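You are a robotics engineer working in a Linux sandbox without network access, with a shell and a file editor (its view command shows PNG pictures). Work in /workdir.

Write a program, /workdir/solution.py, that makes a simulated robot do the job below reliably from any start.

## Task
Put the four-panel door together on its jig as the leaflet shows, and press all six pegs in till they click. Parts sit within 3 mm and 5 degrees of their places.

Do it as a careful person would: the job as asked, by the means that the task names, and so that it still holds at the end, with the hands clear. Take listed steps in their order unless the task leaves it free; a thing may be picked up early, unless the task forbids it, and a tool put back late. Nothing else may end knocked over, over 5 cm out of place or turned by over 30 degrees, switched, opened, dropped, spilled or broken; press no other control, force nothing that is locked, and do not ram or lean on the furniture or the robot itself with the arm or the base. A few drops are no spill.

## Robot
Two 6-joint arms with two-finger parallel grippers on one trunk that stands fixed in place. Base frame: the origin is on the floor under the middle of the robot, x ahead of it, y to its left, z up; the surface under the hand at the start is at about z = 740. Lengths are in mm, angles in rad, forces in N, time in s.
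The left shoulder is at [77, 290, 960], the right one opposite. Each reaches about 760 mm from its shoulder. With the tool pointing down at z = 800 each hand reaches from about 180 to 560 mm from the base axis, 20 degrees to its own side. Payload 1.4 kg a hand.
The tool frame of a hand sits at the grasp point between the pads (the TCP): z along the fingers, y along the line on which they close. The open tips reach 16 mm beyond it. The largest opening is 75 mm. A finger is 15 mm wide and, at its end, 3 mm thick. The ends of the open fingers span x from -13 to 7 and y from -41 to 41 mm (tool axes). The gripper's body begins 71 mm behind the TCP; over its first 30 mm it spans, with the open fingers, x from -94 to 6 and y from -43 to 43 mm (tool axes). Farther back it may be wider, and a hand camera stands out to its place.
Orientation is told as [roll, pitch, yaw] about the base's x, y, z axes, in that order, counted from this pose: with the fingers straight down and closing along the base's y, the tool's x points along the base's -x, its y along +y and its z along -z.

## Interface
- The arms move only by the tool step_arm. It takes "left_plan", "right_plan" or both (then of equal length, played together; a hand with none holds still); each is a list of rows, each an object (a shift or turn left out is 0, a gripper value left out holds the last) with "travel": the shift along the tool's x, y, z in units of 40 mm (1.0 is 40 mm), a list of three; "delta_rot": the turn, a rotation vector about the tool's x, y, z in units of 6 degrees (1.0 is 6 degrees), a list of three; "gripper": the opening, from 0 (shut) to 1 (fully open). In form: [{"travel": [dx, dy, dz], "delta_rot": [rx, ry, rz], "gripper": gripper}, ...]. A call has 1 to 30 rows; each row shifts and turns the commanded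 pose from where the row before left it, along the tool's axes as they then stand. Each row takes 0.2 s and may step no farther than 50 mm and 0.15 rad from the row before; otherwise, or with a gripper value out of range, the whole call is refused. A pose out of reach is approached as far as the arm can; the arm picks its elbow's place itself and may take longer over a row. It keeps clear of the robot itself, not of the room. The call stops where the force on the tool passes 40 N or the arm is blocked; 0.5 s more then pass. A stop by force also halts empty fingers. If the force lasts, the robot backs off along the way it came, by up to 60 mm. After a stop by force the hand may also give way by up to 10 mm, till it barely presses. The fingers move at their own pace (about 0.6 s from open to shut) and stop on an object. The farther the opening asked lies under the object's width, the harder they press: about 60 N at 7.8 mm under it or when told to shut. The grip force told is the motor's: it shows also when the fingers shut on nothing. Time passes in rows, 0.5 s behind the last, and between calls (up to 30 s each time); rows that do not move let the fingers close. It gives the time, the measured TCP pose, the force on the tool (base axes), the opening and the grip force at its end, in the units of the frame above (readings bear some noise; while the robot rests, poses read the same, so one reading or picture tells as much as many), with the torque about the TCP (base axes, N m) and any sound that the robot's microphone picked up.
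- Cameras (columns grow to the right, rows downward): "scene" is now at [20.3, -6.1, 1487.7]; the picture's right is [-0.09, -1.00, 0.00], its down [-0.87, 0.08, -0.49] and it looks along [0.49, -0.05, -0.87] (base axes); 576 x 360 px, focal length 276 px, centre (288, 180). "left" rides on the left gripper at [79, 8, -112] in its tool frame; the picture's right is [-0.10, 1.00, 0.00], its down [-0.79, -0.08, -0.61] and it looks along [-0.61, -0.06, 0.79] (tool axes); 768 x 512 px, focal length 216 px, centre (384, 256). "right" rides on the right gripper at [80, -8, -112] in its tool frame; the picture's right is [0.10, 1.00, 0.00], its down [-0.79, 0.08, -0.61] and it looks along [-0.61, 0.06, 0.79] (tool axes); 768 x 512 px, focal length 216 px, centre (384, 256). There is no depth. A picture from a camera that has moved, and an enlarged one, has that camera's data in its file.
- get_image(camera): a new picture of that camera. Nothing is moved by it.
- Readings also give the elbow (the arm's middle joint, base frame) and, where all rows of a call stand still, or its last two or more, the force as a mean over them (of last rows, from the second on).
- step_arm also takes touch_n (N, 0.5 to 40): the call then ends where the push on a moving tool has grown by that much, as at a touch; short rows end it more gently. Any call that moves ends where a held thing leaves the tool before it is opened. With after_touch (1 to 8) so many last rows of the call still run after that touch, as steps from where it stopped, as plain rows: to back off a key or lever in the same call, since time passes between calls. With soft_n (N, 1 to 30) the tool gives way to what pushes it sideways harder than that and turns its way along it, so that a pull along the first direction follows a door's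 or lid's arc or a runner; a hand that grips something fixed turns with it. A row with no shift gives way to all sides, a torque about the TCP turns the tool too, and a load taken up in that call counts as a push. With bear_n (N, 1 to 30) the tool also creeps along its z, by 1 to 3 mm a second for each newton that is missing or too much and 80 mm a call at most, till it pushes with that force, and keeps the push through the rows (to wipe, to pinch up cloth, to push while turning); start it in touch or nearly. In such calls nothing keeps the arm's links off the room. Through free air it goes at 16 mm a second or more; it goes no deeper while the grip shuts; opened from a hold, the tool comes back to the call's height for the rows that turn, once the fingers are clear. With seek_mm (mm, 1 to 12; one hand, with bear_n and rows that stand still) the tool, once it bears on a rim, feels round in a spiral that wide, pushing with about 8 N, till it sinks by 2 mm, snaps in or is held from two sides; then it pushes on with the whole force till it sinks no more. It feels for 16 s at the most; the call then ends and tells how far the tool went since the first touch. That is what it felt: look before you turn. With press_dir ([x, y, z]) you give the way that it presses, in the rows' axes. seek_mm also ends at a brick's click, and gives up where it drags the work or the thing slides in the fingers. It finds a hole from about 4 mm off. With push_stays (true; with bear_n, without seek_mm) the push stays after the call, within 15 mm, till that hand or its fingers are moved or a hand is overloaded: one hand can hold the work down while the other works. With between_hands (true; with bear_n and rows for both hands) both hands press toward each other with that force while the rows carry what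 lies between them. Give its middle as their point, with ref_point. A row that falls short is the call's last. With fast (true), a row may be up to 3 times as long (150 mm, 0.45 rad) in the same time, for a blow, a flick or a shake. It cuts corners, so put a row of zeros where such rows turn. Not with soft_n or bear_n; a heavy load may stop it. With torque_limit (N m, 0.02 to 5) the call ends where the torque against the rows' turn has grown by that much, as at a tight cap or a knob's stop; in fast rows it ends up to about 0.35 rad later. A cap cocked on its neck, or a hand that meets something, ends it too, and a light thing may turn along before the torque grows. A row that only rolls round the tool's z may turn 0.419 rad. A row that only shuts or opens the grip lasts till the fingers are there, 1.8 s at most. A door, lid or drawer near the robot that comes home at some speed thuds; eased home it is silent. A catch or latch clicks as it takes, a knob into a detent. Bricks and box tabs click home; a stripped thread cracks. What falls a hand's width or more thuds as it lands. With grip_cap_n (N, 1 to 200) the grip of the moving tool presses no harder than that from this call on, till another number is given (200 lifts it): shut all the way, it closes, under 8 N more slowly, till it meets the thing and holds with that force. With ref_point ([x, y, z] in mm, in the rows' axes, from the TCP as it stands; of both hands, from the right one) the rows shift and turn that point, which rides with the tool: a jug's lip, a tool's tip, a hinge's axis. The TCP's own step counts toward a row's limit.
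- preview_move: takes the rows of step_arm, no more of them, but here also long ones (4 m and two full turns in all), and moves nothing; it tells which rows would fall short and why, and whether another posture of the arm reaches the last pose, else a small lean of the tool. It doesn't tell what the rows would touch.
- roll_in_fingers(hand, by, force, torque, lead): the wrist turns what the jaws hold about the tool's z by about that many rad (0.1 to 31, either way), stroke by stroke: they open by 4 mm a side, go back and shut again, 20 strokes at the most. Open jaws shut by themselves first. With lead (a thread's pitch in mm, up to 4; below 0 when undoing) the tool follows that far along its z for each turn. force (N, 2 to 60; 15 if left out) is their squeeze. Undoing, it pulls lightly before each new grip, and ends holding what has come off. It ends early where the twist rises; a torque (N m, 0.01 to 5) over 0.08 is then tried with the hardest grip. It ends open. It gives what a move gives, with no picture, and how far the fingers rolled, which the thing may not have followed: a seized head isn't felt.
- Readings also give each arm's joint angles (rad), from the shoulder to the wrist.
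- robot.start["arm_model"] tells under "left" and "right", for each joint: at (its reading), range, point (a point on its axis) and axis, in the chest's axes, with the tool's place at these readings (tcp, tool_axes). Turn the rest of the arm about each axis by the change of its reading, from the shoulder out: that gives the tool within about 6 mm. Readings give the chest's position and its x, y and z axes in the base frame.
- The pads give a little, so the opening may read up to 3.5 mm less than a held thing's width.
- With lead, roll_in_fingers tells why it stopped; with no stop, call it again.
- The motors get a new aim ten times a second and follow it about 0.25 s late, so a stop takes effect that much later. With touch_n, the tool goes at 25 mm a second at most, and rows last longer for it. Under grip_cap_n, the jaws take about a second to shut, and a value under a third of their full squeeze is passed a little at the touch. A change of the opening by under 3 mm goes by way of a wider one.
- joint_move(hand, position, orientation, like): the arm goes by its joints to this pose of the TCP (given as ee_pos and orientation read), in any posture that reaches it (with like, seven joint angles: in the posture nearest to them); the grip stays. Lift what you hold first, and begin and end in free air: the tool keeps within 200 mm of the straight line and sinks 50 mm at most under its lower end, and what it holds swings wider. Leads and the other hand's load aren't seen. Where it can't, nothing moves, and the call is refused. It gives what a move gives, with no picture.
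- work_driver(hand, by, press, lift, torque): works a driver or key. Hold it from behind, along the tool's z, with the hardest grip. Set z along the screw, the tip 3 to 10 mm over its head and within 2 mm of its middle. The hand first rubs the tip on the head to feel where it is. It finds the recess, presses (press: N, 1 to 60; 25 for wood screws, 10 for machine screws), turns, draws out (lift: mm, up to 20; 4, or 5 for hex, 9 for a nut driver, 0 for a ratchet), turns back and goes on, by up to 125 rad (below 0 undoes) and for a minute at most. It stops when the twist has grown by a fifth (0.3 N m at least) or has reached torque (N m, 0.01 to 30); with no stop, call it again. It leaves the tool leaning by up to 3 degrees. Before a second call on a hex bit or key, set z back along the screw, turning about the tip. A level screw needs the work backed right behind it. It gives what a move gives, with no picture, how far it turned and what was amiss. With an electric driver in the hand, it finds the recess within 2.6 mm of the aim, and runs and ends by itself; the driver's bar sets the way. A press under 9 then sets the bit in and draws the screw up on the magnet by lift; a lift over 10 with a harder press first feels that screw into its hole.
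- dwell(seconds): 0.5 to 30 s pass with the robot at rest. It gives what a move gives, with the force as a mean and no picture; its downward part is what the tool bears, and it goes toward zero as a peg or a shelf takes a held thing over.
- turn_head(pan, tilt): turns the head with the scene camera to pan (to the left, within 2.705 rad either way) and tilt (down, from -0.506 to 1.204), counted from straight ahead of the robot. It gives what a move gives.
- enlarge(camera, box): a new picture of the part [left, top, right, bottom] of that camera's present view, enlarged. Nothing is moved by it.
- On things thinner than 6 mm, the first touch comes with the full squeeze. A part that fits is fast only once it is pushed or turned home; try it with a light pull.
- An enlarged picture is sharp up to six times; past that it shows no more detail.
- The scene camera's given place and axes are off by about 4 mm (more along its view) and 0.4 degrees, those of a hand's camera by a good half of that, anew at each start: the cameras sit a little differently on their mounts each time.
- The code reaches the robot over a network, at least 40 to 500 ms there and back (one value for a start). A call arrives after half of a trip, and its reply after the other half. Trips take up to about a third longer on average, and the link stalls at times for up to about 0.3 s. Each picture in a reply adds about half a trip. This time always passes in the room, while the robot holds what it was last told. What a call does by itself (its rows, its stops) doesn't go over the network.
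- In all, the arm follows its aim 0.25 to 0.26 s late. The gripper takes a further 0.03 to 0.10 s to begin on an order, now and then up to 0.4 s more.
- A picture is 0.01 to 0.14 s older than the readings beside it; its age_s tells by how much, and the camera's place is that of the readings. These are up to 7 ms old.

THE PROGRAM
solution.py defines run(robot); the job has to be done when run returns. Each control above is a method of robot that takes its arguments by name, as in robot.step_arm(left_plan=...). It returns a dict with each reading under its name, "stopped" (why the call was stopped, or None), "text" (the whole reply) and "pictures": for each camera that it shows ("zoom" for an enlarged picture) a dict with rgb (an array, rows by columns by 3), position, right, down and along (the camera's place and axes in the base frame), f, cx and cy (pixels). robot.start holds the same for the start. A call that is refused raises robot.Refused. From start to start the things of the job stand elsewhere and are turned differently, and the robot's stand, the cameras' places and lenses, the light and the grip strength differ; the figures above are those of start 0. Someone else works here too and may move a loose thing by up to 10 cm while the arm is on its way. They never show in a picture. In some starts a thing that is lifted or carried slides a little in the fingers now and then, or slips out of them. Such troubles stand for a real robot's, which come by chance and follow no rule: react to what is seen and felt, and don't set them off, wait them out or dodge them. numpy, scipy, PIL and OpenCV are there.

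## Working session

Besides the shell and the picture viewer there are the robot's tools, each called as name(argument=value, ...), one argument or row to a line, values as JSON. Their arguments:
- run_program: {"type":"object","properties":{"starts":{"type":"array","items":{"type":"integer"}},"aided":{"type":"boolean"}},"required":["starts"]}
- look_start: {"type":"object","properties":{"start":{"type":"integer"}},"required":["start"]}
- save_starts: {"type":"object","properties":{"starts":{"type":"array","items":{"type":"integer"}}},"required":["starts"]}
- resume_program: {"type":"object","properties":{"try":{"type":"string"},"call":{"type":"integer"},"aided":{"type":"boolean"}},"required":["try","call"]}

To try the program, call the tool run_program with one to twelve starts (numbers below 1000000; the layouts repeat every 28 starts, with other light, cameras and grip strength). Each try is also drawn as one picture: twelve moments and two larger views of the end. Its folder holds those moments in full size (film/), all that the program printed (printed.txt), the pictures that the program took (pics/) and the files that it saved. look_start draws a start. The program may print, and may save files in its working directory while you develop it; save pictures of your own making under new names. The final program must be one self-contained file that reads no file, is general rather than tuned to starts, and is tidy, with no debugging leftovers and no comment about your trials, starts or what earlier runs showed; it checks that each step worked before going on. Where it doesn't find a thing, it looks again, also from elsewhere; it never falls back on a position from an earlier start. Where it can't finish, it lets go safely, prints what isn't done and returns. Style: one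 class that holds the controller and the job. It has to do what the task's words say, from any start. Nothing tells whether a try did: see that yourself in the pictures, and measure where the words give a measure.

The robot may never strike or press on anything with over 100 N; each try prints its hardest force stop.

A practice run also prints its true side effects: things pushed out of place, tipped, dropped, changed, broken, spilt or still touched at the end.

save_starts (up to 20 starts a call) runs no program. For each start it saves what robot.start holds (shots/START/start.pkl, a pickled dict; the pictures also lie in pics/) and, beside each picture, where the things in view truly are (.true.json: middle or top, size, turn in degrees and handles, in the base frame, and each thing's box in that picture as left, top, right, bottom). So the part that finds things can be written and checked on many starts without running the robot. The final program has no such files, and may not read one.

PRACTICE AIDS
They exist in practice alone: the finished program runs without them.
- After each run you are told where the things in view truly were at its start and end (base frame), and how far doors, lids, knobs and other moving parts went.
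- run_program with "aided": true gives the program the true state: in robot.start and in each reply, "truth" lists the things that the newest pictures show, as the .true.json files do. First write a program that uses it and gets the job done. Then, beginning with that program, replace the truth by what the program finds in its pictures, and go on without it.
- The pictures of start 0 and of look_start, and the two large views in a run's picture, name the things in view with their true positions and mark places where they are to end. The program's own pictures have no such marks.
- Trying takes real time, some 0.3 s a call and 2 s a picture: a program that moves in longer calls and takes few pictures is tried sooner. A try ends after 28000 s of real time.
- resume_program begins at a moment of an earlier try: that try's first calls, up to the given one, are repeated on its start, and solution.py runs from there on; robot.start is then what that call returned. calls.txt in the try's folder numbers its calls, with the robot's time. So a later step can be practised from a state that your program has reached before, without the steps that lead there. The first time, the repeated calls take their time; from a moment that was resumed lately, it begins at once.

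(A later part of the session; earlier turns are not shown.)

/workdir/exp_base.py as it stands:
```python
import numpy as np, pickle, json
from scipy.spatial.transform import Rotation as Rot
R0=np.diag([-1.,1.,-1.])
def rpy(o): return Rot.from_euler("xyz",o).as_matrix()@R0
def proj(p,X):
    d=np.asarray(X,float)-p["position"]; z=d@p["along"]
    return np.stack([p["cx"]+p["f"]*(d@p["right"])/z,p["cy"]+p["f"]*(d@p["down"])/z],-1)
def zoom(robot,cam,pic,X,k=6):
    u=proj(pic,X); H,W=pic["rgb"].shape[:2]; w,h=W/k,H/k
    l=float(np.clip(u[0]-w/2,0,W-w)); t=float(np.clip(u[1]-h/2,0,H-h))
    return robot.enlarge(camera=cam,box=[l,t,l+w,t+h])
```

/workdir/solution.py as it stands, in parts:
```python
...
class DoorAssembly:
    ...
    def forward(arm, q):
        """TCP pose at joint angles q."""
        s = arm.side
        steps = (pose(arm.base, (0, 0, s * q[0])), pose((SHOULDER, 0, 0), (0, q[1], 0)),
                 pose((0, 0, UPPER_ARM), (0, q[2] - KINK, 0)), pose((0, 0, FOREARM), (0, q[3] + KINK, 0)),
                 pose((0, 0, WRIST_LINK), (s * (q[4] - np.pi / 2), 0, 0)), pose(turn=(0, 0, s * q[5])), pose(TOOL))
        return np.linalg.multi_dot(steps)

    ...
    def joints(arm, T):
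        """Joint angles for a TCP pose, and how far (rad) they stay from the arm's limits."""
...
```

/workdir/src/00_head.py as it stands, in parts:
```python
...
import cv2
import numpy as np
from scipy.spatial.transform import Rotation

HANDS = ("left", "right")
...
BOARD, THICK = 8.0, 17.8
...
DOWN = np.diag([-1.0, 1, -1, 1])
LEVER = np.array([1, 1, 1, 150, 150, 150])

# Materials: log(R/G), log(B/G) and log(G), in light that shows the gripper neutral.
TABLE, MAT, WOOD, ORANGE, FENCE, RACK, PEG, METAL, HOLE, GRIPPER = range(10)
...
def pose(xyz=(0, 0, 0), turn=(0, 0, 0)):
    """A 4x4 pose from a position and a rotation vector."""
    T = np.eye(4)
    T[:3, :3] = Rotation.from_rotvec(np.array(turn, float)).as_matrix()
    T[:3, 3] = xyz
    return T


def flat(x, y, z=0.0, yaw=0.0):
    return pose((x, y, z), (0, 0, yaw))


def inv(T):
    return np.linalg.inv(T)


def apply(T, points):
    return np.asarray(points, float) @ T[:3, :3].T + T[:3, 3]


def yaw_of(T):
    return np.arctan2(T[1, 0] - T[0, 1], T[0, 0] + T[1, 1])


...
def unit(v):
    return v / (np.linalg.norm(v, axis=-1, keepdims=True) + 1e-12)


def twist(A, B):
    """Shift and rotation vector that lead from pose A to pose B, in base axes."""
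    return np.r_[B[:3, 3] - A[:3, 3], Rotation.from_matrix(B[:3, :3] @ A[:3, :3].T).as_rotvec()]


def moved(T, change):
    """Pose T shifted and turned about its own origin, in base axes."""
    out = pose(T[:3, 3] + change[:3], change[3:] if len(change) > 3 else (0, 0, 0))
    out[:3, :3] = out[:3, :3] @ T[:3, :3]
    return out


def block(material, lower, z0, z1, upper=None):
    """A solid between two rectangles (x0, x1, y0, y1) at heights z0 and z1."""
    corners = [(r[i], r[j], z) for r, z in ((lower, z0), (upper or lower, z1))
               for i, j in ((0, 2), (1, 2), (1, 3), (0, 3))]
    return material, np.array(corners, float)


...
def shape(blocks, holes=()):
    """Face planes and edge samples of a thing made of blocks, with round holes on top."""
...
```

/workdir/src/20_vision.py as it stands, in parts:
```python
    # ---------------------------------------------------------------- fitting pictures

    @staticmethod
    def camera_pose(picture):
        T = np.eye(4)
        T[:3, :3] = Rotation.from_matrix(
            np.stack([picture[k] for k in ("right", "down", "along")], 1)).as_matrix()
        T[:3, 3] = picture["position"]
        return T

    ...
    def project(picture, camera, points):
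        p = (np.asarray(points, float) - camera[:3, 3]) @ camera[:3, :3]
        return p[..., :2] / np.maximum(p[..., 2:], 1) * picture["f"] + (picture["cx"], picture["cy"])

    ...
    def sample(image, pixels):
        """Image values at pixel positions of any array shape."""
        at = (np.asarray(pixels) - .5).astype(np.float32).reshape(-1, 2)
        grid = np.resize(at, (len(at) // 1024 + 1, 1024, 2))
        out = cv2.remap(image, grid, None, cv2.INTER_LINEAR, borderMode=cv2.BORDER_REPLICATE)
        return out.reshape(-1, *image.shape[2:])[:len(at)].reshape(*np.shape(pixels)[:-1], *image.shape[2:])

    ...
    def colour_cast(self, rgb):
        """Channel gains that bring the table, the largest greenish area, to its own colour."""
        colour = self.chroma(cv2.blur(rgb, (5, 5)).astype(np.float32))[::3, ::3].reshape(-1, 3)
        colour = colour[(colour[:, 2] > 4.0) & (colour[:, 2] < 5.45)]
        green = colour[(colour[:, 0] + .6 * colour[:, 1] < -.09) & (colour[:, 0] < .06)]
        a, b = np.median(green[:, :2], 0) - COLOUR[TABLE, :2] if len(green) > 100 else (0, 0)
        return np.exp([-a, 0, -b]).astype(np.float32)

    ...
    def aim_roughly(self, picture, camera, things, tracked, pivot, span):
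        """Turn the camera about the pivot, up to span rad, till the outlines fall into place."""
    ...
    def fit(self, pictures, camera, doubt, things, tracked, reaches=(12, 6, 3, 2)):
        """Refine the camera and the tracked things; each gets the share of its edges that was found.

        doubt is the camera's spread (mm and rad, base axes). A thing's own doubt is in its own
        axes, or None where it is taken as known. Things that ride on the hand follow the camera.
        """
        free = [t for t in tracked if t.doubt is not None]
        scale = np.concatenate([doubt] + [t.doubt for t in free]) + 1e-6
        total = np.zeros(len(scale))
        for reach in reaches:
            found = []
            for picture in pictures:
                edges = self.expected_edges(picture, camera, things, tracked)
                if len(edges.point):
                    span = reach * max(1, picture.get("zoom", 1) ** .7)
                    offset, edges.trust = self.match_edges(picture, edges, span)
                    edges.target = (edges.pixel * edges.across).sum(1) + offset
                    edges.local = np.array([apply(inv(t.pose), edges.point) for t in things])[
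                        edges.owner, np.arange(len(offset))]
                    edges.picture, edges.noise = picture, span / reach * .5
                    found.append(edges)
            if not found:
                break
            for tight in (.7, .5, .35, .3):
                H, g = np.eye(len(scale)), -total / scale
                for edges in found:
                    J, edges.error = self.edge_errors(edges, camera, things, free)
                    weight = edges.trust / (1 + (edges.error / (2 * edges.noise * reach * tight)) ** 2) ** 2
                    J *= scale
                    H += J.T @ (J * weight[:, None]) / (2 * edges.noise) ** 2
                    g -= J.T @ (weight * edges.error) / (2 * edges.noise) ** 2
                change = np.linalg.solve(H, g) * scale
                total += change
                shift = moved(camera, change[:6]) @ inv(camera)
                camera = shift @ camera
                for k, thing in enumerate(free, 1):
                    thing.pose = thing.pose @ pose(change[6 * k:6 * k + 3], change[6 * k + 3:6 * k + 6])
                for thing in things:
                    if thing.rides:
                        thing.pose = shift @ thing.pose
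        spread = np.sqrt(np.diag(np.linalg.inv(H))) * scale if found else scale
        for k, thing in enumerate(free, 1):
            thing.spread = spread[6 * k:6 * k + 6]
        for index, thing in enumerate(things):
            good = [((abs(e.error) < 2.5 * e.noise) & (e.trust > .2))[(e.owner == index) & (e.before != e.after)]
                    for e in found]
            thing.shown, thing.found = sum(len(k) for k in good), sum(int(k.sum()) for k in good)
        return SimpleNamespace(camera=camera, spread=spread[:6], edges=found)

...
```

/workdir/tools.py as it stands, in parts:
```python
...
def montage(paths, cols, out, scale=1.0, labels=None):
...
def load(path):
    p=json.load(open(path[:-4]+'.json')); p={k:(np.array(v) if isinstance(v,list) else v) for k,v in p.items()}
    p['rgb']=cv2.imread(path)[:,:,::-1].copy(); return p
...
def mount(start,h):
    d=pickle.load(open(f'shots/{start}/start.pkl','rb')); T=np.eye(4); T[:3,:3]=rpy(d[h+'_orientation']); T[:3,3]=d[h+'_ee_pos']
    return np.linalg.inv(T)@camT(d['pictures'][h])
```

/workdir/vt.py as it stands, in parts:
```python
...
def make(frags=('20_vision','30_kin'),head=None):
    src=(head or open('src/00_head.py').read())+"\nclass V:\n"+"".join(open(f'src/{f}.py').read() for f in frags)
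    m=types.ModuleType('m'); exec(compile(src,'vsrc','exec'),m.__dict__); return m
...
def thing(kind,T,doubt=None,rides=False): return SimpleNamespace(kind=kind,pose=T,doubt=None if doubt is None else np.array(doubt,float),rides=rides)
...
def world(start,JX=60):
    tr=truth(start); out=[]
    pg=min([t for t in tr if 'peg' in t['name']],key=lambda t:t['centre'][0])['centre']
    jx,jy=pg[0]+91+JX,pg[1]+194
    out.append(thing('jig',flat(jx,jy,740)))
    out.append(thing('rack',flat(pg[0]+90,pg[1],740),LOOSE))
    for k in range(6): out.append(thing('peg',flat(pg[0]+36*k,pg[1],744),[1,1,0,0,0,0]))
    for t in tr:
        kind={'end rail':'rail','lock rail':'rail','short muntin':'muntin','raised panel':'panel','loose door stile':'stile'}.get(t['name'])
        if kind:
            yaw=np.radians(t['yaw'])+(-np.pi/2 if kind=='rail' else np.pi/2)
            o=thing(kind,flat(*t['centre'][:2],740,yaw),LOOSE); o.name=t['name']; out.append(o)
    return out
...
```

```bash
cd /workdir && python3 - <<'EOF'
import re
s=open('src/20_vision.py').read()
s=s.replace('''        doubt is the camera's spread (mm and rad, base axes). A thing's own doubt is in its own
        axes, or None where it is taken as known. Things that ride on the hand follow the camera.
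        """
        free = [t for t in tracked if t.doubt is not None]
        scale = np.concatenate([doubt] + [t.doubt for t in free]) + 1e-6
        total = np.zeros(len(scale))
''','''        doubt is a square root of the camera's covariance (mm and rad, base axes). A thing's own doubt
        is in its own axes, or None where it is known. Things that ride on the hand follow the camera.
        """
        free = [t for t in tracked if t.doubt is not None]
        scale = block_diag(doubt, *[np.diag(t.doubt) for t in free])
        total, H = np.zeros(len(scale)), np.eye(len(scale))
''')
s=s.replace("H, g = np.eye(len(scale)), -total / scale","H, g = np.eye(len(scale)), -total")
s=s.replace("                    J *= scale\n","                    J = J @ scale\n")
s=s.replace('''                change = np.linalg.solve(H, g) * scale
                total += change
''','''                step = np.linalg.solve(H, g)
                total, change = total + step, scale @ step
''')
s=s.replace("spread = np.sqrt(np.diag(np.linalg.inv(H))) * scale if found else scale","spread = np.sqrt(np.diag(scale @ np.linalg.solve(H, scale.T)))")
s=s.replace('''    # ---------------------------------------------------------------- fitting pictures
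''','''
    # ---------------------------------------------------------------- fitting pictures
''') if not s.startswith('\n') else s
open('src/20_vision.py','w').write(s.rstrip('\n')+'\n')
h=open('src/00_head.py').read()
h=h.replace("import numpy as np\n","import numpy as np\nfrom scipy.linalg import block_diag\n")
h=h.replace("LEVER = np.array","DEAD_BAND = np.array([5, 15, 8, 8, 8, 6]) * 1e-3\nCRUISE_Z = 840.0\nLEVER = np.array")
h=h.replace('''def block(material''','''def thing(kind, T, doubt=None, rides=False):
    return SimpleNamespace(kind=kind, pose=T, doubt=doubt, rides=rides, found=0, shown=0)


def block(material''')
h=h.replace("# Materials:",'''# How far a thing's pose is doubted, in its own axes.
RESTING = np.array([1, 1, 0, 0, 0, .015])
TOUCHED = np.array([4, 4, 0, 0, 0, .08])
HELD = np.array([2, 1.5, 1, .01, .02, .02])

# Materials:''')
open('src/00_head.py','w').write(h)
EOF
cat > src/10_init.py <<'EOF'
class DoorAssembly:
    """Controller and job."""

    def __init__(self, robot):
        self.robot = robot
        self.things = []
        self.arms = {}
        for name in HANDS:
            model = robot.start["arm_model"][name]
            self.arms[name] = SimpleNamespace(
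                name=name, side=1 if name == "right" else -1, limits=np.delete(model["range"], 2, 0),
                base=np.r_[model["point"][0][:2], 0] + robot.start["chest position"], read=None,
                friction=np.zeros(6), sag=np.zeros(6), looks=[], travelled=0.0, held=None, grasp=None)
        self.note(robot.start)
        self.gains = {name: self.colour_cast(p["rgb"]) for name, p in robot.start["pictures"].items()}
        for arm in self.arms.values():
            arm.command = arm.read.copy()
            arm.mount = inv(arm.read) @ self.camera_pose(robot.start["pictures"][arm.name])

    def note(self, reply):
        """Take over the readings of a reply."""
        for name, arm in self.arms.items():
            read = pose(reply[name + "_ee_pos"])
            read[:3, :3] = Rotation.from_euler("xyz", reply[name + "_orientation"]).as_matrix() @ DOWN[:3, :3]
            q = self.joints(arm, read)[0]
            if arm.read is not None:
                arm.travelled += np.linalg.norm(twist(arm.read, read) * LEVER)
            arm.read, arm.q = read, q
            arm.width = reply[name + "_gripper_width"]
            arm.force = np.array(reply[name + "_wrist_force"])
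        return reply
EOF
cat > src/40_motion.py <<'EOF'

    def error_basis(self, arm, read, travelled):
        """How the offsets of the tool, the joints and the base show at the TCP."""
        q = self.joints(arm, read)[0]
        here = self.forward(arm, q)
        J = np.array([twist(here, self.forward(arm, q + d)) for d in np.eye(6) * 1e-4]).T * 1e4
        R = read[:3, :3]
        basis = np.c_[block_diag(4 * R, .06 * R), .01 * J, .01 * J[:, 1:4] * np.sin(np.cumsum(q[1:4])),
                      np.diag([4, 4, 1.5, .003, .003, .006])]
        return SimpleNamespace(q=q, basis=basis, local=.003 * J, travelled=travelled)

    def hand_error(self, arm, read):
        """Mean and covariance of the twist from a read pose to the true one, learnt from the looks."""
        looks = arm.looks[-30:]
        ahead = np.linalg.norm(twist(arm.read, read) * LEVER)
        points = looks + [self.error_basis(arm, read, arm.travelled + ahead)]
        basis, local = np.vstack([p.basis for p in points]), np.vstack([p.local for p in points])
        q, way = np.array([p.q for p in points]), np.array([p.travelled for p in points])
        alike = np.exp(-((q[:, None] - q) ** 2).sum(-1) / (2 * .5 ** 2))
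        recent = np.exp(-abs(way[:, None] - way) / 200)
        K = basis @ basis.T + local @ local.T * np.kron(alike, np.ones((6, 6)))
        K += np.kron(recent + .003 * np.eye(len(points)), np.diag([1, 1, .7, .004, .004, .004]) ** 2)
        if not looks:
            return np.zeros(6), K
        gain = np.linalg.solve(K[:-6, :-6], K[:-6, -6:]).T
        return gain @ np.concatenate([p.error for p in looks]), K[-6:, -6:] - gain @ K[:-6, -6:]

    def tool(self, arm):
        """Where the TCP truly is."""
        return moved(arm.read, self.hand_error(arm, arm.read)[0])

    def aim(self, arm, goal):
        """The pose to be read when the TCP is truly at the goal."""
        read = goal
        for _ in range(3):
            read = moved(goal, -self.hand_error(arm, read)[0])
        return read

    # ---------------------------------------------------------------- moving

    def play(self, arm, poses, grip=None, **options):
        """Send commanded poses, a row each. Returns the reply of the last call."""
        rows, last = [], arm.command
        for T in poses:
            start, change = last, twist(last, T)
            count = int(max(np.linalg.norm(change[:3]) / 48, np.linalg.norm(change[3:]) / .145)) + 1
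            for k in range(1, count + 1):
                step, last = inv(last) @ moved(start, change * k / count), moved(start, change * k / count)
                rows.append({"travel": (step[:3, 3] / 40).tolist(),
                             "delta_rot": (Rotation.from_matrix(step[:3, :3]).as_rotvec(degrees=True) / 6).tolist()})
        if grip is not None:
            rows[0]["gripper"] = float(np.clip(grip / 75, 0, 1))
        for k in range(0, len(rows), 30):
            reply = self.note(self.robot.step_arm(**{arm.name + "_plan": rows[k:k + 30]}, **options))
            if reply["stopped"]:
                arm.command = arm.read.copy()
                return reply
        arm.command = last
        return reply

    @staticmethod
    def rubbed(friction, turn):
        """The state of the joints' friction, from -1 to 1, after they have turned."""
        return friction + (np.sign(turn) - friction) * np.tanh(abs(turn) / .008)

    def follow(self, arm, path, free=True, **options):
        """Lead the joints along a path, ahead of their friction. In free air the sag is learnt."""
        start, friction, poses = arm.q, arm.friction, []
        for before, q in zip([start] + path, path):
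            friction = self.rubbed(friction, q - before)
            poses.append(self.forward(arm, q + arm.sag + DEAD_BAND * friction))
        reply = self.play(arm, poses, **options)
        arm.friction = friction if len(path) > 2 else self.rubbed(arm.friction, arm.q - start)
        if free and not reply["stopped"]:
            arm.sag = np.clip(self.joints(arm, arm.command)[0] - arm.q - DEAD_BAND * arm.friction, -.04, .04)
        return reply

    def line(self, arm, start, end, stride):
        """Joint angles along the straight line between two read poses."""
        change = twist(start, end)
        count = int(np.linalg.norm(change * LEVER * (1, 1, 1, 2, 2, 2)) / stride) + 1
        return [self.joints(arm, moved(start, change * k / count))[0] for k in range(1, count + 1)]

    def glide(self, arm, goal, stride=20, **options):
        """Move straight to a true pose."""
        return self.follow(arm, self.line(arm, arm.read, self.aim(arm, goal), stride), **options)

    def settle(self, arm, goal, within=1.0, tries=4):
        """Nudge the TCP till it rests at a true pose. Returns how far off it stays."""
        target = self.aim(arm, goal)
        for _ in range(tries):
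            if np.linalg.norm(twist(arm.read, target) * LEVER) < within:
                break
            self.follow(arm, self.line(arm, arm.read, target, 20))
        return np.linalg.norm(twist(arm.read, target) * LEVER)

    def raised(self, arm, T, z=CRUISE_Z):
        """The pose lifted to a height, drawn toward the arm's base where it would be out of reach."""
        T = moved(T, [0, 0, max(z - T[2, 3], 0)])
        inward = unit((arm.base - T[:3, 3]) * (1, 1, 0))
        options = [moved(T, inward * d) for d in range(0, 90, 6)]
        return max(options, key=lambda option: min(self.joints(arm, option)[1], .06))

    def travel(self, arm, goal, grip=None):
        """Go to a true pose over everything that lies on the table."""
        target = self.aim(arm, goal)
        up, over = self.raised(arm, arm.read), self.raised(arm, target)
        a, b = self.joints(arm, up)[0], self.joints(arm, over)[0]
        count = int(max(abs(b - a) / (.07, .08, .1, .1, .1, .13))) + 1
        swing = [self.forward(arm, a + (b - a) * k / count) for k in range(1, count + 1)]
        path = (self.line(arm, arm.read, up, 25) + [self.joints(arm, self.raised(arm, T))[0] for T in swing]
                + self.line(arm, over, target, 20))
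        return self.follow(arm, path, grip=grip)

    def set_grip(self, arm, width, **options):
        return self.play(arm, [arm.command], grip=width, **options)

    def park(self, arm):
        self.travel(arm, pose((190, -arm.side * 520, 1000)) @ DOWN)
EOF
cat > src/50_look.py <<'EOF'

    # ---------------------------------------------------------------- looking

    def picture(self, name, whole=None, camera=None, around=None, zoom=1):
        """A new picture, or an enlarged one of the part of a whole picture around a point."""
        if whole is None:
            picture = dict(self.robot.get_image(camera=name)["pictures"][name])
        else:
            size = np.array(whole["rgb"].shape[1::-1])
            corner = np.clip(self.project(whole, camera, around) - size / zoom / 2, 0, size - size / zoom)
            reply = self.robot.enlarge(camera=name, box=np.r_[corner, corner + size / zoom].tolist())
            picture = dict(reply["pictures"]["zoom"], zoom=zoom)
        picture["image"] = picture["rgb"].astype(np.float32) * self.gains[name]
        return picture

    def find_fingertips(self, arm):
        """Place the hand's camera by where it sees the open fingertips. Tells whether it saw both."""
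        picture = self.picture(arm.name, self.robot.start["pictures"][arm.name], arm.mount, (6, 0, 10), 4)
        ys, zs = np.arange(-9, 9, .15), np.arange(7, 24, .15)
        A, b = np.zeros((3, 3)), np.zeros(3)
        for side in (-1, 1):
            tip = np.array([6.2, side * (arm.width / 2 + 1.65), 15.3])
            grid = np.stack(np.broadcast_arrays(tip[0], tip[1] + ys[None], zs[:, None]), -1)
            patch = self.sample(picture["image"], self.project(picture, arm.mount, grid))
            patch = cv2.GaussianBlur(patch, (0, 0), 1.5).mean(-1)
            ground, finger = np.median(patch[-20:]), np.percentile(patch[:20], 20)
            labels = cv2.connectedComponents((patch < (ground + finger) / 2).astype(np.uint8))[1]
            if finger > .8 * ground or not labels[0].any():
                return False
            rows, columns = np.nonzero(labels == np.bincount(labels[0][labels[0] > 0]).argmax())
            end = rows > rows.max() - 12
            if not 120 < end.sum() < 360 or rows.max() > len(zs) - 20:
                return False
            ray = unit((tip[0], tip[1] + ys[columns[end]].mean(), zs[np.sort(rows)[-8]]) - arm.mount[:3, 3])
            A += np.eye(3) - np.outer(ray, ray)
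            b += tip - ray * (ray @ tip)
        eye = np.linalg.solve(A, b)
        if np.linalg.norm(eye - arm.mount[:3, 3]) > 8:
            return False
        arm.mount[:3, 3] = eye
        return True

    @staticmethod
    def hand(arm, tool, rides=True):
        """The fingers and the gripper's body, which hide part of every view."""
        jaw = pose((0, arm.width / 2, 0))
        return [thing("finger", tool @ jaw, rides=rides), thing("palm", tool, rides=rides),
                thing("finger", tool @ np.diag([1.0, -1, 1, 1]) @ jaw, rides=rides)]

    def look(self, arm, targets=(), around=None, zoom=3, learn=True):
        """Locate the hand, what it holds and the things near it. Returns the TCP's pose, or None."""
        error, covariance = self.hand_error(arm, arm.read)
        tool = moved(arm.read, error)
        lever = np.eye(6)
        lever[:3, 3:] = np.cross(tool[:3, :3] @ arm.mount[:3, 3], np.eye(3))
        doubt = lever @ np.linalg.cholesky(covariance + np.diag([1, 1, 1, .004, .004, .004]) ** 2)
        if arm.held:
            arm.held.pose = tool @ arm.grasp
        pictures = [self.picture(arm.name)]
        if around is not None:
            pictures.append(self.picture(arm.name, pictures[0], tool @ arm.mount, around, zoom))
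        near = [t for t in self.things if np.linalg.norm(t.pose[:2, 3] - tool[:2, 3]) < (420 if t.doubt is None else 300)]
        before = [(t.pose, t.doubt) for t in near]
        rough = np.sqrt(covariance.diagonal()[3:].max())
        for span in (0, .05) if rough < .015 else (.14 if rough > .03 else .05,):
            camera = tool @ arm.mount
            for t, (T, own) in zip(near, before):
                t.pose, t.doubt = T, HELD if t.rides else TOUCHED if any(t is k for k in targets) else own
            scene = near + self.hand(arm, tool)
            if span:
                camera = self.aim_roughly(pictures[0], camera, scene, [t for t in near if not t.rides], tool[:3, 3], span)
                for t in scene:
                    t.pose = camera @ inv(tool @ arm.mount) @ t.pose if t.rides else t.pose
            result = self.fit(pictures, camera, doubt, scene, near, (12, 6, 3, 2) if span or targets else (7, 4, 2))
            sure = [t for t in near if self.seen(t) and not t.rides]
            worked = sum(t.found for t in sure) > max(40, .35 * sum(t.shown for t in near if not t.rides))
            if worked:
                break
        self.trace("look", arm, pictures, result, near, worked, twist(tool, result.camera @ inv(arm.mount)))
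        for t, (T, own) in zip(near, before):
            wanted = t.rides or any(t is k for k in targets) or np.linalg.norm(T[:2, 3] - tool[:2, 3]) < 170
            t.pose, t.doubt = t.pose if worked and wanted and self.seen(t) else T, own
        if not worked:
            return None
        tool = result.camera @ inv(arm.mount)
        if arm.held and self.seen(arm.held):
            arm.grasp = inv(tool) @ arm.held.pose
        if learn:
            arm.looks.append(self.error_basis(arm, arm.read, arm.travelled))
            arm.looks[-1].error = twist(arm.read, tool)
        return tool

    @staticmethod
    def seen(t):
        """Whether the last fit found a thing where it was looked for."""
        return t.found >= 10 and t.found > .5 * t.shown
EOF
cat > exp/dev.py <<'EOF'
import pickle,os,time,sys,json
np.set_printoptions(precision=1,suppress=True,linewidth=200)
class Proxy:
    def __init__(s,r,n=0): s._r=r; s.n=n; s.start=r.start; s.Refused=r.Refused; s.t=0
    def __getattr__(s,k):
        f=getattr(s._r,k)
        def g(**kw):
            s.n+=1; r=f(**kw)
            if r.get("time_s"): s.t=r["time_s"]
            if r.get("stopped"): LOG("STOPPED",r["stopped"])
            i=r["text"].find("sound")
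            if i>=0: LOG("SOUND",r["text"][max(i-20,0):i+120].replace("\n"," | "))
            s.last=r
            return r
        return g
C=None
def LOG(*a):
    with open("log.txt","a") as f: print(f"[{C.robot.n if C else 0}]",*a,file=f)
def P6(T,ref=None):
    if ref is not None: T=inv(ref)@T
    e=Rotation.from_matrix(T[:3,:3]).as_euler("xyz",degrees=True)
    return "(%.1f %.1f %.1f | %.1f %.1f %.1f)"%(*T[:3,3],*e)
def draw(p,res,s=1):
    im=np.clip(255*(p['rgb'][:,:,::-1]/255.)**.8,0,255).astype(np.uint8)
    im=cv2.resize(im,None,fx=s,fy=s,interpolation=cv2.INTER_CUBIC)
    for e in res.edges:
        if e.picture is p:
            for u,tr,er in zip(e.pixel,e.trust,e.error):
                c=(0,255,0) if tr>.2 and abs(er)<2.5*e.noise else (0,0,255) if tr>.2 else (255,128,0)
                cv2.circle(im,(int(u[0]*s*16-8),int(u[1]*s*16-8)),12,c,-1,cv2.LINE_AA,4)
    return im
def trace(self,what,*a):
    if what=="look":
        arm,pics,res,near,worked,d=a
        LOG("look",arm.name,"ok" if worked else "FAIL",d[:3],np.degrees(d[3:])," ".join(f"{t.kind[:2]}{'*' if t.rides else ''}:{t.found}/{t.shown}" for t in near if t.shown>9 and (t.kind!='peg' or t.rides)))
        for k,p in enumerate(pics): cv2.imwrite(f"v{self.robot.n:04d}_{k}.jpg",draw(p,res),[1,85])
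    else: LOG(what,*a)
DoorAssembly.trace=trace
def checkpoint(c,name):
    r=c.robot; st={k:v for k,v in c.__dict__.items() if k!="robot"}
    pickle.dump((r.n,r.start,st),open(f"cp_{name}.pkl","wb")); LOG("checkpoint",name,"t=%.0f"%r.t)
def begin(robot,resume=None):
    global C
    if resume and robot.start["time_s"]>1:
        n,start,st=pickle.load(open(resume,"rb")); c=DoorAssembly.__new__(DoorAssembly); c.__dict__.update(st)
        c.robot=Proxy(robot,n); c.robot.start=start; C=c; return c,True
    C=c=DoorAssembly(Proxy(robot)); return c,False
def true_world(c):
    s=int(os.getcwd().split("start")[-1].split("_")[0])%28; T={}
    for cam in ('scene','left','right'):
        for t in json.load(open(f'/workdir/shots/{s}/pics/000_{cam}.true.json'))['things']: T[(t['name'],tuple(t['centre']))]=t
    tr=list(T.values()); pg=min([t for t in tr if 'peg' in t['name']],key=lambda t:t['centre'][0])['centre']
    c.jig=thing('jig',flat(pg[0]+151,pg[1]+194,740)); c.things=[c.jig,thing('rack',flat(pg[0]+90,pg[1],740),RESTING)]
    c.things+=[thing('peg',flat(pg[0]+36*k,pg[1],744),RESTING*(1,1,0,0,0,0)) for k in range(6)]
    for t in tr:
        kind={'end rail':'rail','lock rail':'rail','short muntin':'muntin','raised panel':'panel','loose door stile':'stile'}.get(t['name'])
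        if kind:
            o=thing(kind,flat(*t['centre'][:2],740,np.radians(t['yaw'])+(-np.pi/2 if kind=='rail' else np.pi/2)),RESTING); o.name=t['name']; c.things.append(o)
def grasp_at(x,y,yaw,tilt,clear=3):
    z=clear+16*np.cos(tilt)+max(6.5*np.sin(tilt),-5*np.sin(tilt))
    return flat(x,y,z,yaw)@pose(turn=(0,-tilt,0))@DOWN
EOF
cat > build.py <<'EOF'
import sys,glob
s="".join(open(f).read()+("\n\n" if '00_' in f else "") for f in sorted(glob.glob('src/[0-8]*.py')))
tail=open('exp/dev.py').read()+open(sys.argv[1]).read() if len(sys.argv)>1 else open('src/90_run.py').read()
open('solution.py','w').write(s.rstrip('\n')+"\n\n\n"+tail)
compile(open('solution.py').read(),'solution.py','exec')
EOF
cat > exp/e3.py <<'EOF'
def run(robot):
    c,_=begin(robot); true_world(c)
    for a in c.arms.values():
        c.park(a); m=a.mount[:3,3].copy(); LOG("tips",c.find_fingertips(a),a.mount[:3,3]-m)
    a=c.arms["left"]; J=c.jig.pose
    part=next(t for t in c.things if getattr(t,"name","")=="lock rail")
    if np.cos(yaw_of(part.pose))<0: part.pose=part.pose@flat(0,0,0,np.pi)
    g=grasp_at(-20,0,0,.35)
    c.travel(a,moved(part.pose@g,[0,0,70]),grip=55); c.look(a,[part]); LOG("part",P6(part.pose))
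    c.glide(a,moved(part.pose@g,[0,0,25])); c.look(a,[part]); LOG("part",P6(part.pose))
    LOG("settle",c.settle(a,moved(part.pose@g,[0,0,22])))
    c.glide(a,part.pose@g,10); LOG("settle",c.settle(a,part.pose@g)); 
    c.set_grip(a,0); LOG("width",a.width,a.force); T=c.look(a,[part]); LOG("part",P6(part.pose),"tool",P6(T@inv(g),part.pose))
    a.held=part; part.rides=True; a.grasp=inv(T)@part.pose
    c.glide(a,moved(T,[0,0,30])); c.look(a); LOG("grasp",P6(g@a.grasp))
    goal=lambda x,z,y=0,yaw=0: J@flat(-54.6+x,y,BOARD+z,yaw)@inv(a.grasp)
    c.travel(a,goal(-32,30)); c.look(a); LOG("grasp",P6(g@a.grasp),"in jig",P6(part.pose,J))
    c.glide(a,goal(-27,6)); LOG("settle",c.settle(a,goal(-27,6))); c.look(a,around=apply(J,[-20,0,18]),zoom=2.5); LOG("grasp",P6(g@a.grasp),"in jig",P6(part.pose,J))
    LOG("settle",c.settle(a,goal(-27,3),.6)); 
    checkpoint(c,"a")
    c.glide(a,goal(-26,-3),5,free=False); c.look(a,around=apply(J,[-20,0,18]),zoom=2.5,learn=False); LOG("in jig",P6(part.pose,J),a.force)
    for x in (-20,-14,-8,-2,4,10,16):
        c.glide(a,goal(x,-3),4,free=False); c.look(a,learn=False); LOG(x,"in jig",P6(part.pose,J),"read",P6(c.tool(a)@a.grasp,J),a.force)
    c.glide(a,goal(0,0),free=False); c.set_grip(a,50); a.held=None; part.rides=False
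    c.glide(a,moved(c.tool(a),[-30,0,60])); c.look(a,[part],around=apply(J,[-50,0,18]),zoom=2.5); LOG("in jig",P6(part.pose,J))
    checkpoint(c,"b")
EOF
python3 build.py exp/e3.py
```

```text
(no output)
```

run_program(
  starts=[0],
)

```text
start 0: the program ran to its end; ended at 60 s after 54 calls; force stops 0; side effects: none; picture: runs/011_start0/film.png
truly, at the start (base frame, mm): end rail middle [548.0, 275.0, 749.0], turned -92.0 degrees; lock rail middle [536.0, 481.0, 749.0], turned 36.0 degrees; end rail middle [492.0, 341.0, 749.0], turned -97.0 degrees; short muntin middle [692.0, -32.0, 749.0], turned 122.0 degrees; raised panel middle [233.0, -219.0, 749.0], turned 17.0 degrees; raised panel middle [598.0, -354.0, 749.0], turned -12.0 degrees; short muntin middle [457.0, -273.0, 749.0], turned -28.0 degrees; raised panel middle [303.0, -329.0, 749.0], turned 56.0 degrees; raised panel middle [614.0, -509.0, 749.0], turned 23.0 degrees; loose door stile middle [511.0, 199.0, 749.0], turned 180.0 degrees; walnut peg middle [406.0, -194.0, 761.0], turned -90.0 degrees; walnut peg middle [442.0, -194.0, 761.0], turned -90.0 degrees; walnut peg middle [478.0, -194.0, 761.0], turned -90.0 degrees; walnut peg middle [514.0, -194.0, 761.0], turned -90.0 degrees; door jig middle [497.0, 0.0, 756.0], turned -90.0 degrees
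truly, at the end (base frame, mm): end rail middle [548.0, 275.0, 749.0], turned -92.0 degrees; lock rail middle [484.0, -2.0, 758.0], turned 89.0 degrees; end rail middle [492.0, 341.0, 749.0], turned -97.0 degrees; short muntin middle [692.0, -32.0, 749.0], turned 122.0 degrees; raised panel middle [233.0, -219.0, 749.0], turned 17.0 degrees; raised panel middle [598.0, -354.0, 749.0], turned -12.0 degrees; short muntin middle [457.0, -273.0, 749.0], turned -28.0 degrees; raised panel middle [303.0, -329.0, 749.0], turned 56.0 degrees; raised panel middle [614.0, -509.0, 749.0], turned 23.0 degrees; loose door stile middle [511.0, 199.0, 749.0], turned 180.0 degrees; walnut peg middle [406.0, -194.0, 761.0], turned -90.0 degrees; walnut peg middle [442.0, -194.0, 761.0], turned -90.0 degrees; walnut peg middle [478.0, -194.0, 761.0], turned -90.0 degrees; walnut peg middle [514.0, -194.0, 761.0], turned -90.0 degrees; walnut peg middle [550.0, -194.0, 761.0], turned -90.0 degrees; walnut peg middle [586.0, -194.0, 761.0], turned -90.0 degrees
truly, parts that move: right pull-out support slides from 0 (shut) to 260 (open) mm: 0 at the start, 0 to 0 on the way, 0 at the end
```

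```bash
cd /workdir && cat runs/011_start0/log.txt; ls runs/011_start0; cd runs/011_start0; python3 -c "
import sys; sys.path.insert(0,'/workdir')
from tools import *
f=sorted(glob.glob('v*.jpg')); print(f)
montage([f[1],f[3],f[6],f[8],f[12],f[-1]],2,'/workdir/tmp/m.png',labels=[f[1],f[3],f[6],f[8],f[12],f[-1]])"
```

```text
[2] tips True [ 1.2  1.9 -2.3]
[4] tips False [0. 0. 0.]
[6] look left ok [ 4.9 -3.9 -2.2] [ 0.6 -1.  -6.9] ra:68/94 ra:122/157 ra:123/130 st:98/126
[6] part (536.4 481.2 740.0 | 0.0 0.0 -54.4)
[8] look left ok [ 0.3 -2.1  0.4] [ 0.  -0.1 -0.2] ra:33/51 ra:124/152 ra:95/97 st:53/73
[8] part (535.6 482.5 740.0 | 0.0 0.0 -54.1)
[12] settle 2.263709720773584
[17] settle 6.330445701545017
[18] width 32.9 [0.5 0.7 1.9]
[19] look left ok [-0.4  0.6 -0.8] [ 0.2  0.1 -0. ] ra:16/30 ra:94/110 ra:83/90 st:36/65
[19] part (537.7 481.7 740.0 | 0.0 0.0 -55.0) tool (-1.1 0.3 4.8 | 0.3 0.0 0.7)
[21] look left ok [ 0.1  0.6 -0.7] [ 0.1 -0.   0. ] ra:19/36 ra*:95/110 ra:78/86 st:44/71
[21] grasp (1.6 -0.4 -5.1 | -0.2 -0.3 -0.6)
[23] look left ok [ 1.3  8.2 -1.3] [ 2.5  0.5 -0.1] ji:266/322 ra:115/115 ra:127/150 ra*:81/88 mu:35/47 mu:75/81 st:177/184
[23] grasp (1.5 -0.2 -5.1 | -0.2 -0.3 -0.6) in jig (-85.0 6.1 44.4 | 1.5 -0.0 -0.5)
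[26] settle 0.6891949832096989
[28] look left ok [-1.5 -0.8 -1.6] [ 0.2  0.1 -0.4] ji:432/470 ra:131/131 ra:103/142 ra*:125/130 mu:11/18 mu:53/56 st:167/183
[28] grasp (1.4 -0.2 -4.9 | -0.2 -0.3 -0.6) in jig (-82.9 -0.7 12.6 | 0.0 0.0 -0.3)
[32] settle 0.7450051098865889
[32] checkpoint a t=39
[35] look left ok [1.7 0.9 1.7] [-0.2 -0.1  0.2] ji:423/465 ra:119/119 ra:82/127 ra*:120/125 mu:8/12 mu:46/49 st:152/182
[35] in jig (-77.7 -1.0 8.7 | -0.2 -0.3 0.3) [-1.8  2.2  0.9]
[37] look left ok [ 0.5 -0.7  1.6] [-0.2 -0.1  0.2] ji:276/298 ra:90/90 ra:70/116 ra*:76/78 mu:47/50 st:117/139
[37] -20 in jig (-73.9 -3.1 8.6 | -0.1 -0.4 0.1) read (-74.4 -2.4 6.9 | 0.1 -0.3 -0.0) [-0.2 -0.5  1.1]
[39] look left ok [ 0.2 -1.   1.7] [-0.2 -0.1  0.1] ji:269/298 ra:92/92 ra:78/117 ra*:76/78 mu:4/10 mu:47/50 st:118/139
[39] -14 in jig (-72.5 -3.2 9.1 | 0.4 0.2 -0.0) read (-72.8 -2.1 7.4 | 0.6 0.3 -0.1) [-4.9  1.5  3.1]
[41] look left ok [-0.6 -1.   1.4] [-0.   0.   0.1] ji:253/297 ra:93/93 ra:94/117 ra*:75/78 mu:2/10 mu:50/53 st:132/139
[41] -8 in jig (-72.2 -2.7 10.2 | 0.8 1.3 -0.4) read (-71.6 -1.8 8.8 | 0.8 1.2 -0.5) [-3.3  0.1  3.3]
[43] look left ok [-1.  -1.3  1.9] [-0.1  0.1 -0. ] ji:270/298 ra:94/94 ra:104/117 ra*:77/80 mu:50/53 st:134/141
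[43] -2 in jig (-72.1 -2.3 10.9 | 1.4 1.8 -0.7) read (-71.1 -1.0 9.1 | 1.4 1.8 -0.7) [-6.   2.5  2.9]
[45] look left ok [-1.4 -1.   1.7] [-0.1  0.1 -0.1] ji:278/286 ra:98/98 ra:100/115 ra*:77/82 mu:52/56 st:136/142
[45] 4 in jig (-72.2 -2.4 11.3 | 1.1 2.3 -0.7) read (-70.7 -1.3 9.7 | 1.2 2.2 -0.6) [-6.3  0.6  4.8]
[47] look left ok [-2.2 -1.2  1.7] [-0.1  0.2 -0.1] ji:254/263 ra:100/100 ra:99/116 ra*:79/87 mu:57/59 st:137/142
[47] 10 in jig (-72.5 -2.1 9.6 | 1.5 2.2 -1.2) read (-70.3 -0.8 8.0 | 1.5 2.0 -1.0) [-9.5  2.2  4.5]
[49] look left ok [-2.5 -1.4  2.1] [-0.1  0.3 -0.2] ji:206/222 ra:99/100 ra:105/119 ra*:82/89 mu:61/67 st:142/147
[49] 16 in jig (-72.7 -1.9 11.4 | 1.3 3.9 -1.4) read (-70.0 -0.4 9.4 | 1.4 3.7 -1.2) [-8.7  1.5  4.8]
[54] look left ok [-0.9  0.6 -0.8] [0.1 0.2 0.1] ji:515/525 ra:155/155 ra:134/153 ra:229/266 mu:88/90 mu:87/93 st:253/257
[54] in jig (-75.7 -1.8 11.6 | 1.4 3.9 -1.0)
[54] checkpoint b t=59
calls.txt
cp_a.pkl
cp_b.pkl
film
film.png
log.txt
pics
printed.txt
solution.py
v0006_0.jpg
v0008_0.jpg
v0019_0.jpg
v0021_0.jpg
v0023_0.jpg
v0028_0.jpg
v0028_1.jpg
v0035_0.jpg
v0035_1.jpg
v0037_0.jpg
v0039_0.jpg
v0041_0.jpg
v0043_0.jpg
v0045_0.jpg
v0047_0.jpg
v0049_0.jpg
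v0054_0.jpg
v0054_1.jpg
['v0006_0.jpg', 'v0008_0.jpg', 'v0019_0.jpg', 'v0021_0.jpg', 'v0023_0.jpg', 'v0028_0.jpg', 'v0028_1.jpg', 'v0035_0.jpg', 'v0035_1.jpg', 'v0037_0.jpg', 'v0039_0.jpg', 'v0041_0.jpg', 'v0043_0.jpg', 'v0045_0.jpg', 'v0047_0.jpg', 'v0049_0.jpg', 'v0054_0.jpg', 'v0054_1.jpg']
```

View /workdir/tmp/m.png

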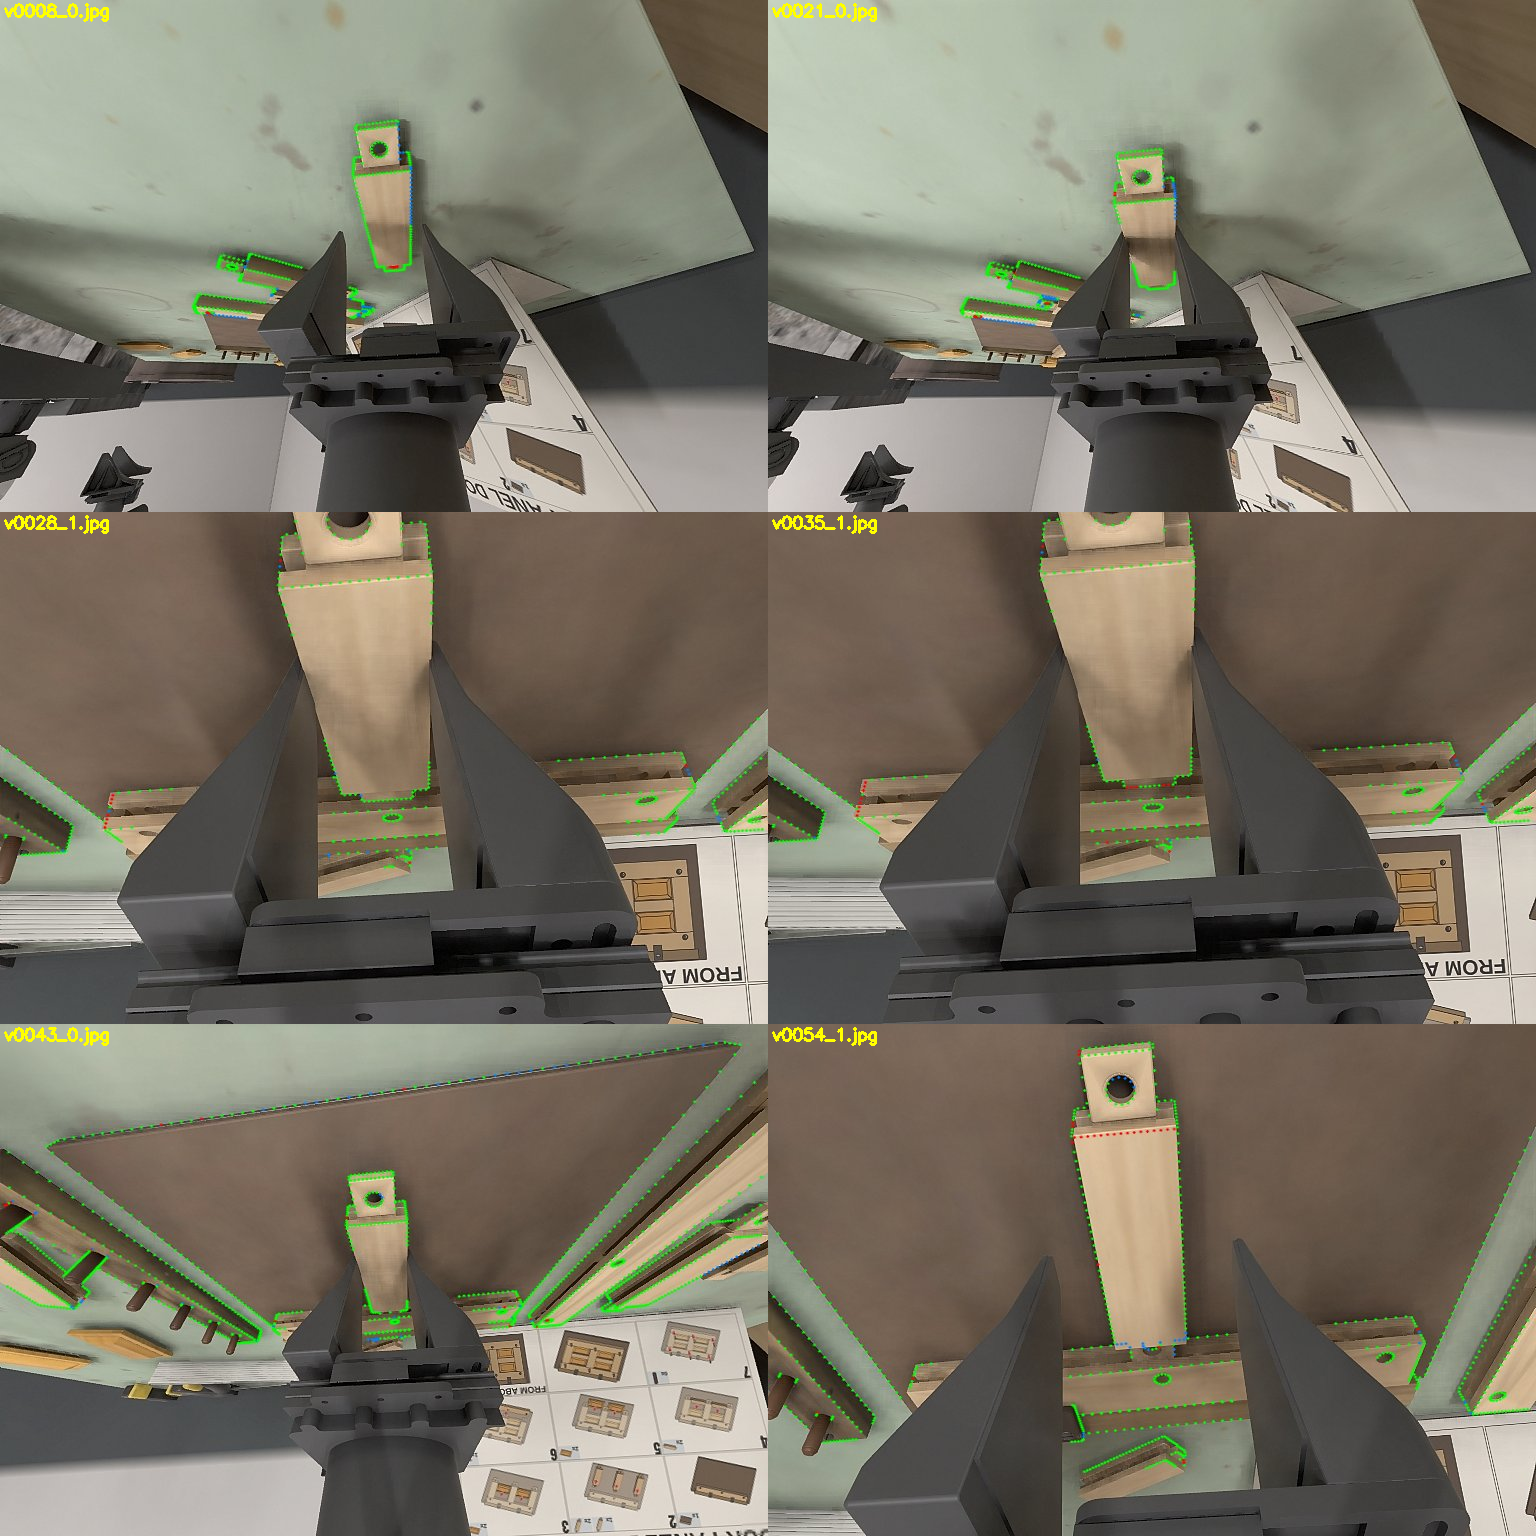

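```bash
cd /workdir && sed -n 8,19p runs/011_start0/calls.txt | cut -c1-250
python3 - <<'EOF'
s=open('/workdir/exp/dev.py').read()
s=s.replace('''def checkpoint(''','''_play=DoorAssembly.play
def play(self,arm,poses,grip=None,**o):
    r=_play(self,arm,poses,grip,**o)
    with open("joints.txt","a") as f: print(self.robot.n,arm.side,int(bool(r["stopped"])),*np.r_[self.joints(arm,arm.command)[0],arm.q,arm.force,r[arm.name+"_moment"],np.delete(r[arm.name+"_joint angles"],2)].round(5).tolist(),file=f)
    return r
DoorAssembly.play=play
def checkpoint(''')
open('/workdir/exp/dev.py','w').write(s)
EOF
cat > exp/e4.py <<'EOF'
def run(robot):
    c,_=begin(robot,"/workdir/runs/011_start0/cp_a.pkl"); a=c.arms["left"]; J=c.jig.pose; part=a.held
    goal=lambda x,z,y=0,yaw=0: J@flat(-54.6+x,y,BOARD+z,yaw)@inv(a.grasp)
    def st(tag,look=True):
        if look: c.look(a,learn=False)
        LOG(tag,"in jig",P6(part.pose,J),"tip",apply(inv(J)@part.pose,[76.7,0,9]),"read",P6(c.tool(a)@a.grasp,J),a.force)
    c.glide(a,goal(-26,-2,-3),5,free=False); st("down")
    c.glide(a,goal(-8,-2,-3),4,free=False); st("in groove")
    for y in (-2,-1,0,1,2,3,4,5):
        c.glide(a,goal(-6,-2,y),4,free=False); st(y)
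    c.glide(a,goal(5,-2,1),4,free=False); st("in")
    checkpoint(c,"c")
    for y in (4,8,12,0,-4,-8,-12,0):
        c.glide(a,goal(5,-2,y),4,free=False); st(y)
    for yaw in (.04,.08,-.04,-.08,0):
        c.glide(a,J@flat(0,0,0,yaw)@inv(J)@goal(3,-2,0),4,free=False); st(yaw)
    checkpoint(c,"d")
EOF
python3 build.py exp/e4.py
```

```text
8 14.3 s get_image
9 15.3 s step_arm
10 16.1 s step_arm
11 16.9 s step_arm
12 17.8 s step_arm
13 18.9 s step_arm
14 19.8 s step_arm
15 20.6 s step_arm
16 21.3 s step_arm
17 22.1 s step_arm
18 23.3 s step_arm
19 23.4 s get_image
```

resume_program(
  try="011_start0",
  call=32,
)

```text
start 0: the program ran to its end; ended at 98 s after 48 calls; force stops 0; side effects: pd rail1 is still touched; picture: runs/012_start0/film.png
truly, at the start (base frame, mm): end rail middle [548.0, 275.0, 749.0], turned -92.0 degrees; lock rail middle [536.0, 481.0, 749.0], turned 36.0 degrees; end rail middle [492.0, 341.0, 749.0], turned -97.0 degrees; short muntin middle [692.0, -32.0, 749.0], turned 122.0 degrees; raised panel middle [233.0, -219.0, 749.0], turned 17.0 degrees; raised panel middle [598.0, -354.0, 749.0], turned -12.0 degrees; short muntin middle [457.0, -273.0, 749.0], turned -28.0 degrees; raised panel middle [303.0, -329.0, 749.0], turned 56.0 degrees; raised panel middle [614.0, -509.0, 749.0], turned 23.0 degrees; loose door stile middle [511.0, 199.0, 749.0], turned 180.0 degrees; walnut peg middle [406.0, -194.0, 761.0], turned -90.0 degrees; walnut peg middle [442.0, -194.0, 761.0], turned -90.0 degrees; walnut peg middle [478.0, -194.0, 761.0], turned -90.0 degrees; walnut peg middle [514.0, -194.0, 761.0], turned -90.0 degrees; door jig middle [497.0, 0.0, 756.0], turned -90.0 degrees
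truly, at the end (base frame, mm): end rail middle [548.0, 275.0, 749.0], turned -92.0 degrees; lock rail middle [485.0, -3.0, 763.0], turned 88.0 degrees; end rail middle [492.0, 341.0, 749.0], turned -97.0 degrees; raised panel middle [233.0, -219.0, 749.0], turned 17.0 degrees; raised panel middle [598.0, -354.0, 749.0], turned -12.0 degrees; short muntin middle [457.0, -273.0, 749.0], turned -28.0 degrees; raised panel middle [303.0, -329.0, 749.0], turned 56.0 degrees; raised panel middle [614.0, -509.0, 749.0], turned 23.0 degrees; loose door stile middle [511.0, 199.0, 749.0], turned 180.0 degrees; walnut peg middle [406.0, -194.0, 761.0], turned -90.0 degrees; walnut peg middle [442.0, -194.0, 761.0], turned -90.0 degrees; walnut peg middle [478.0, -194.0, 761.0], turned -90.0 degrees; walnut peg middle [514.0, -194.0, 761.0], turned -90.0 degrees; walnut peg middle [550.0, -194.0, 761.0], turned -90.0 degrees; walnut peg middle [586.0, -194.0, 761.0], turned -90.0 degrees; door jig middle [497.0, 0.0, 756.0], turned -90.0 degrees
truly, parts that move: right pull-out support slides from 0 (shut) to 260 (open) mm: 0 at the start, 0 to 0 on the way, 0 at the end
```

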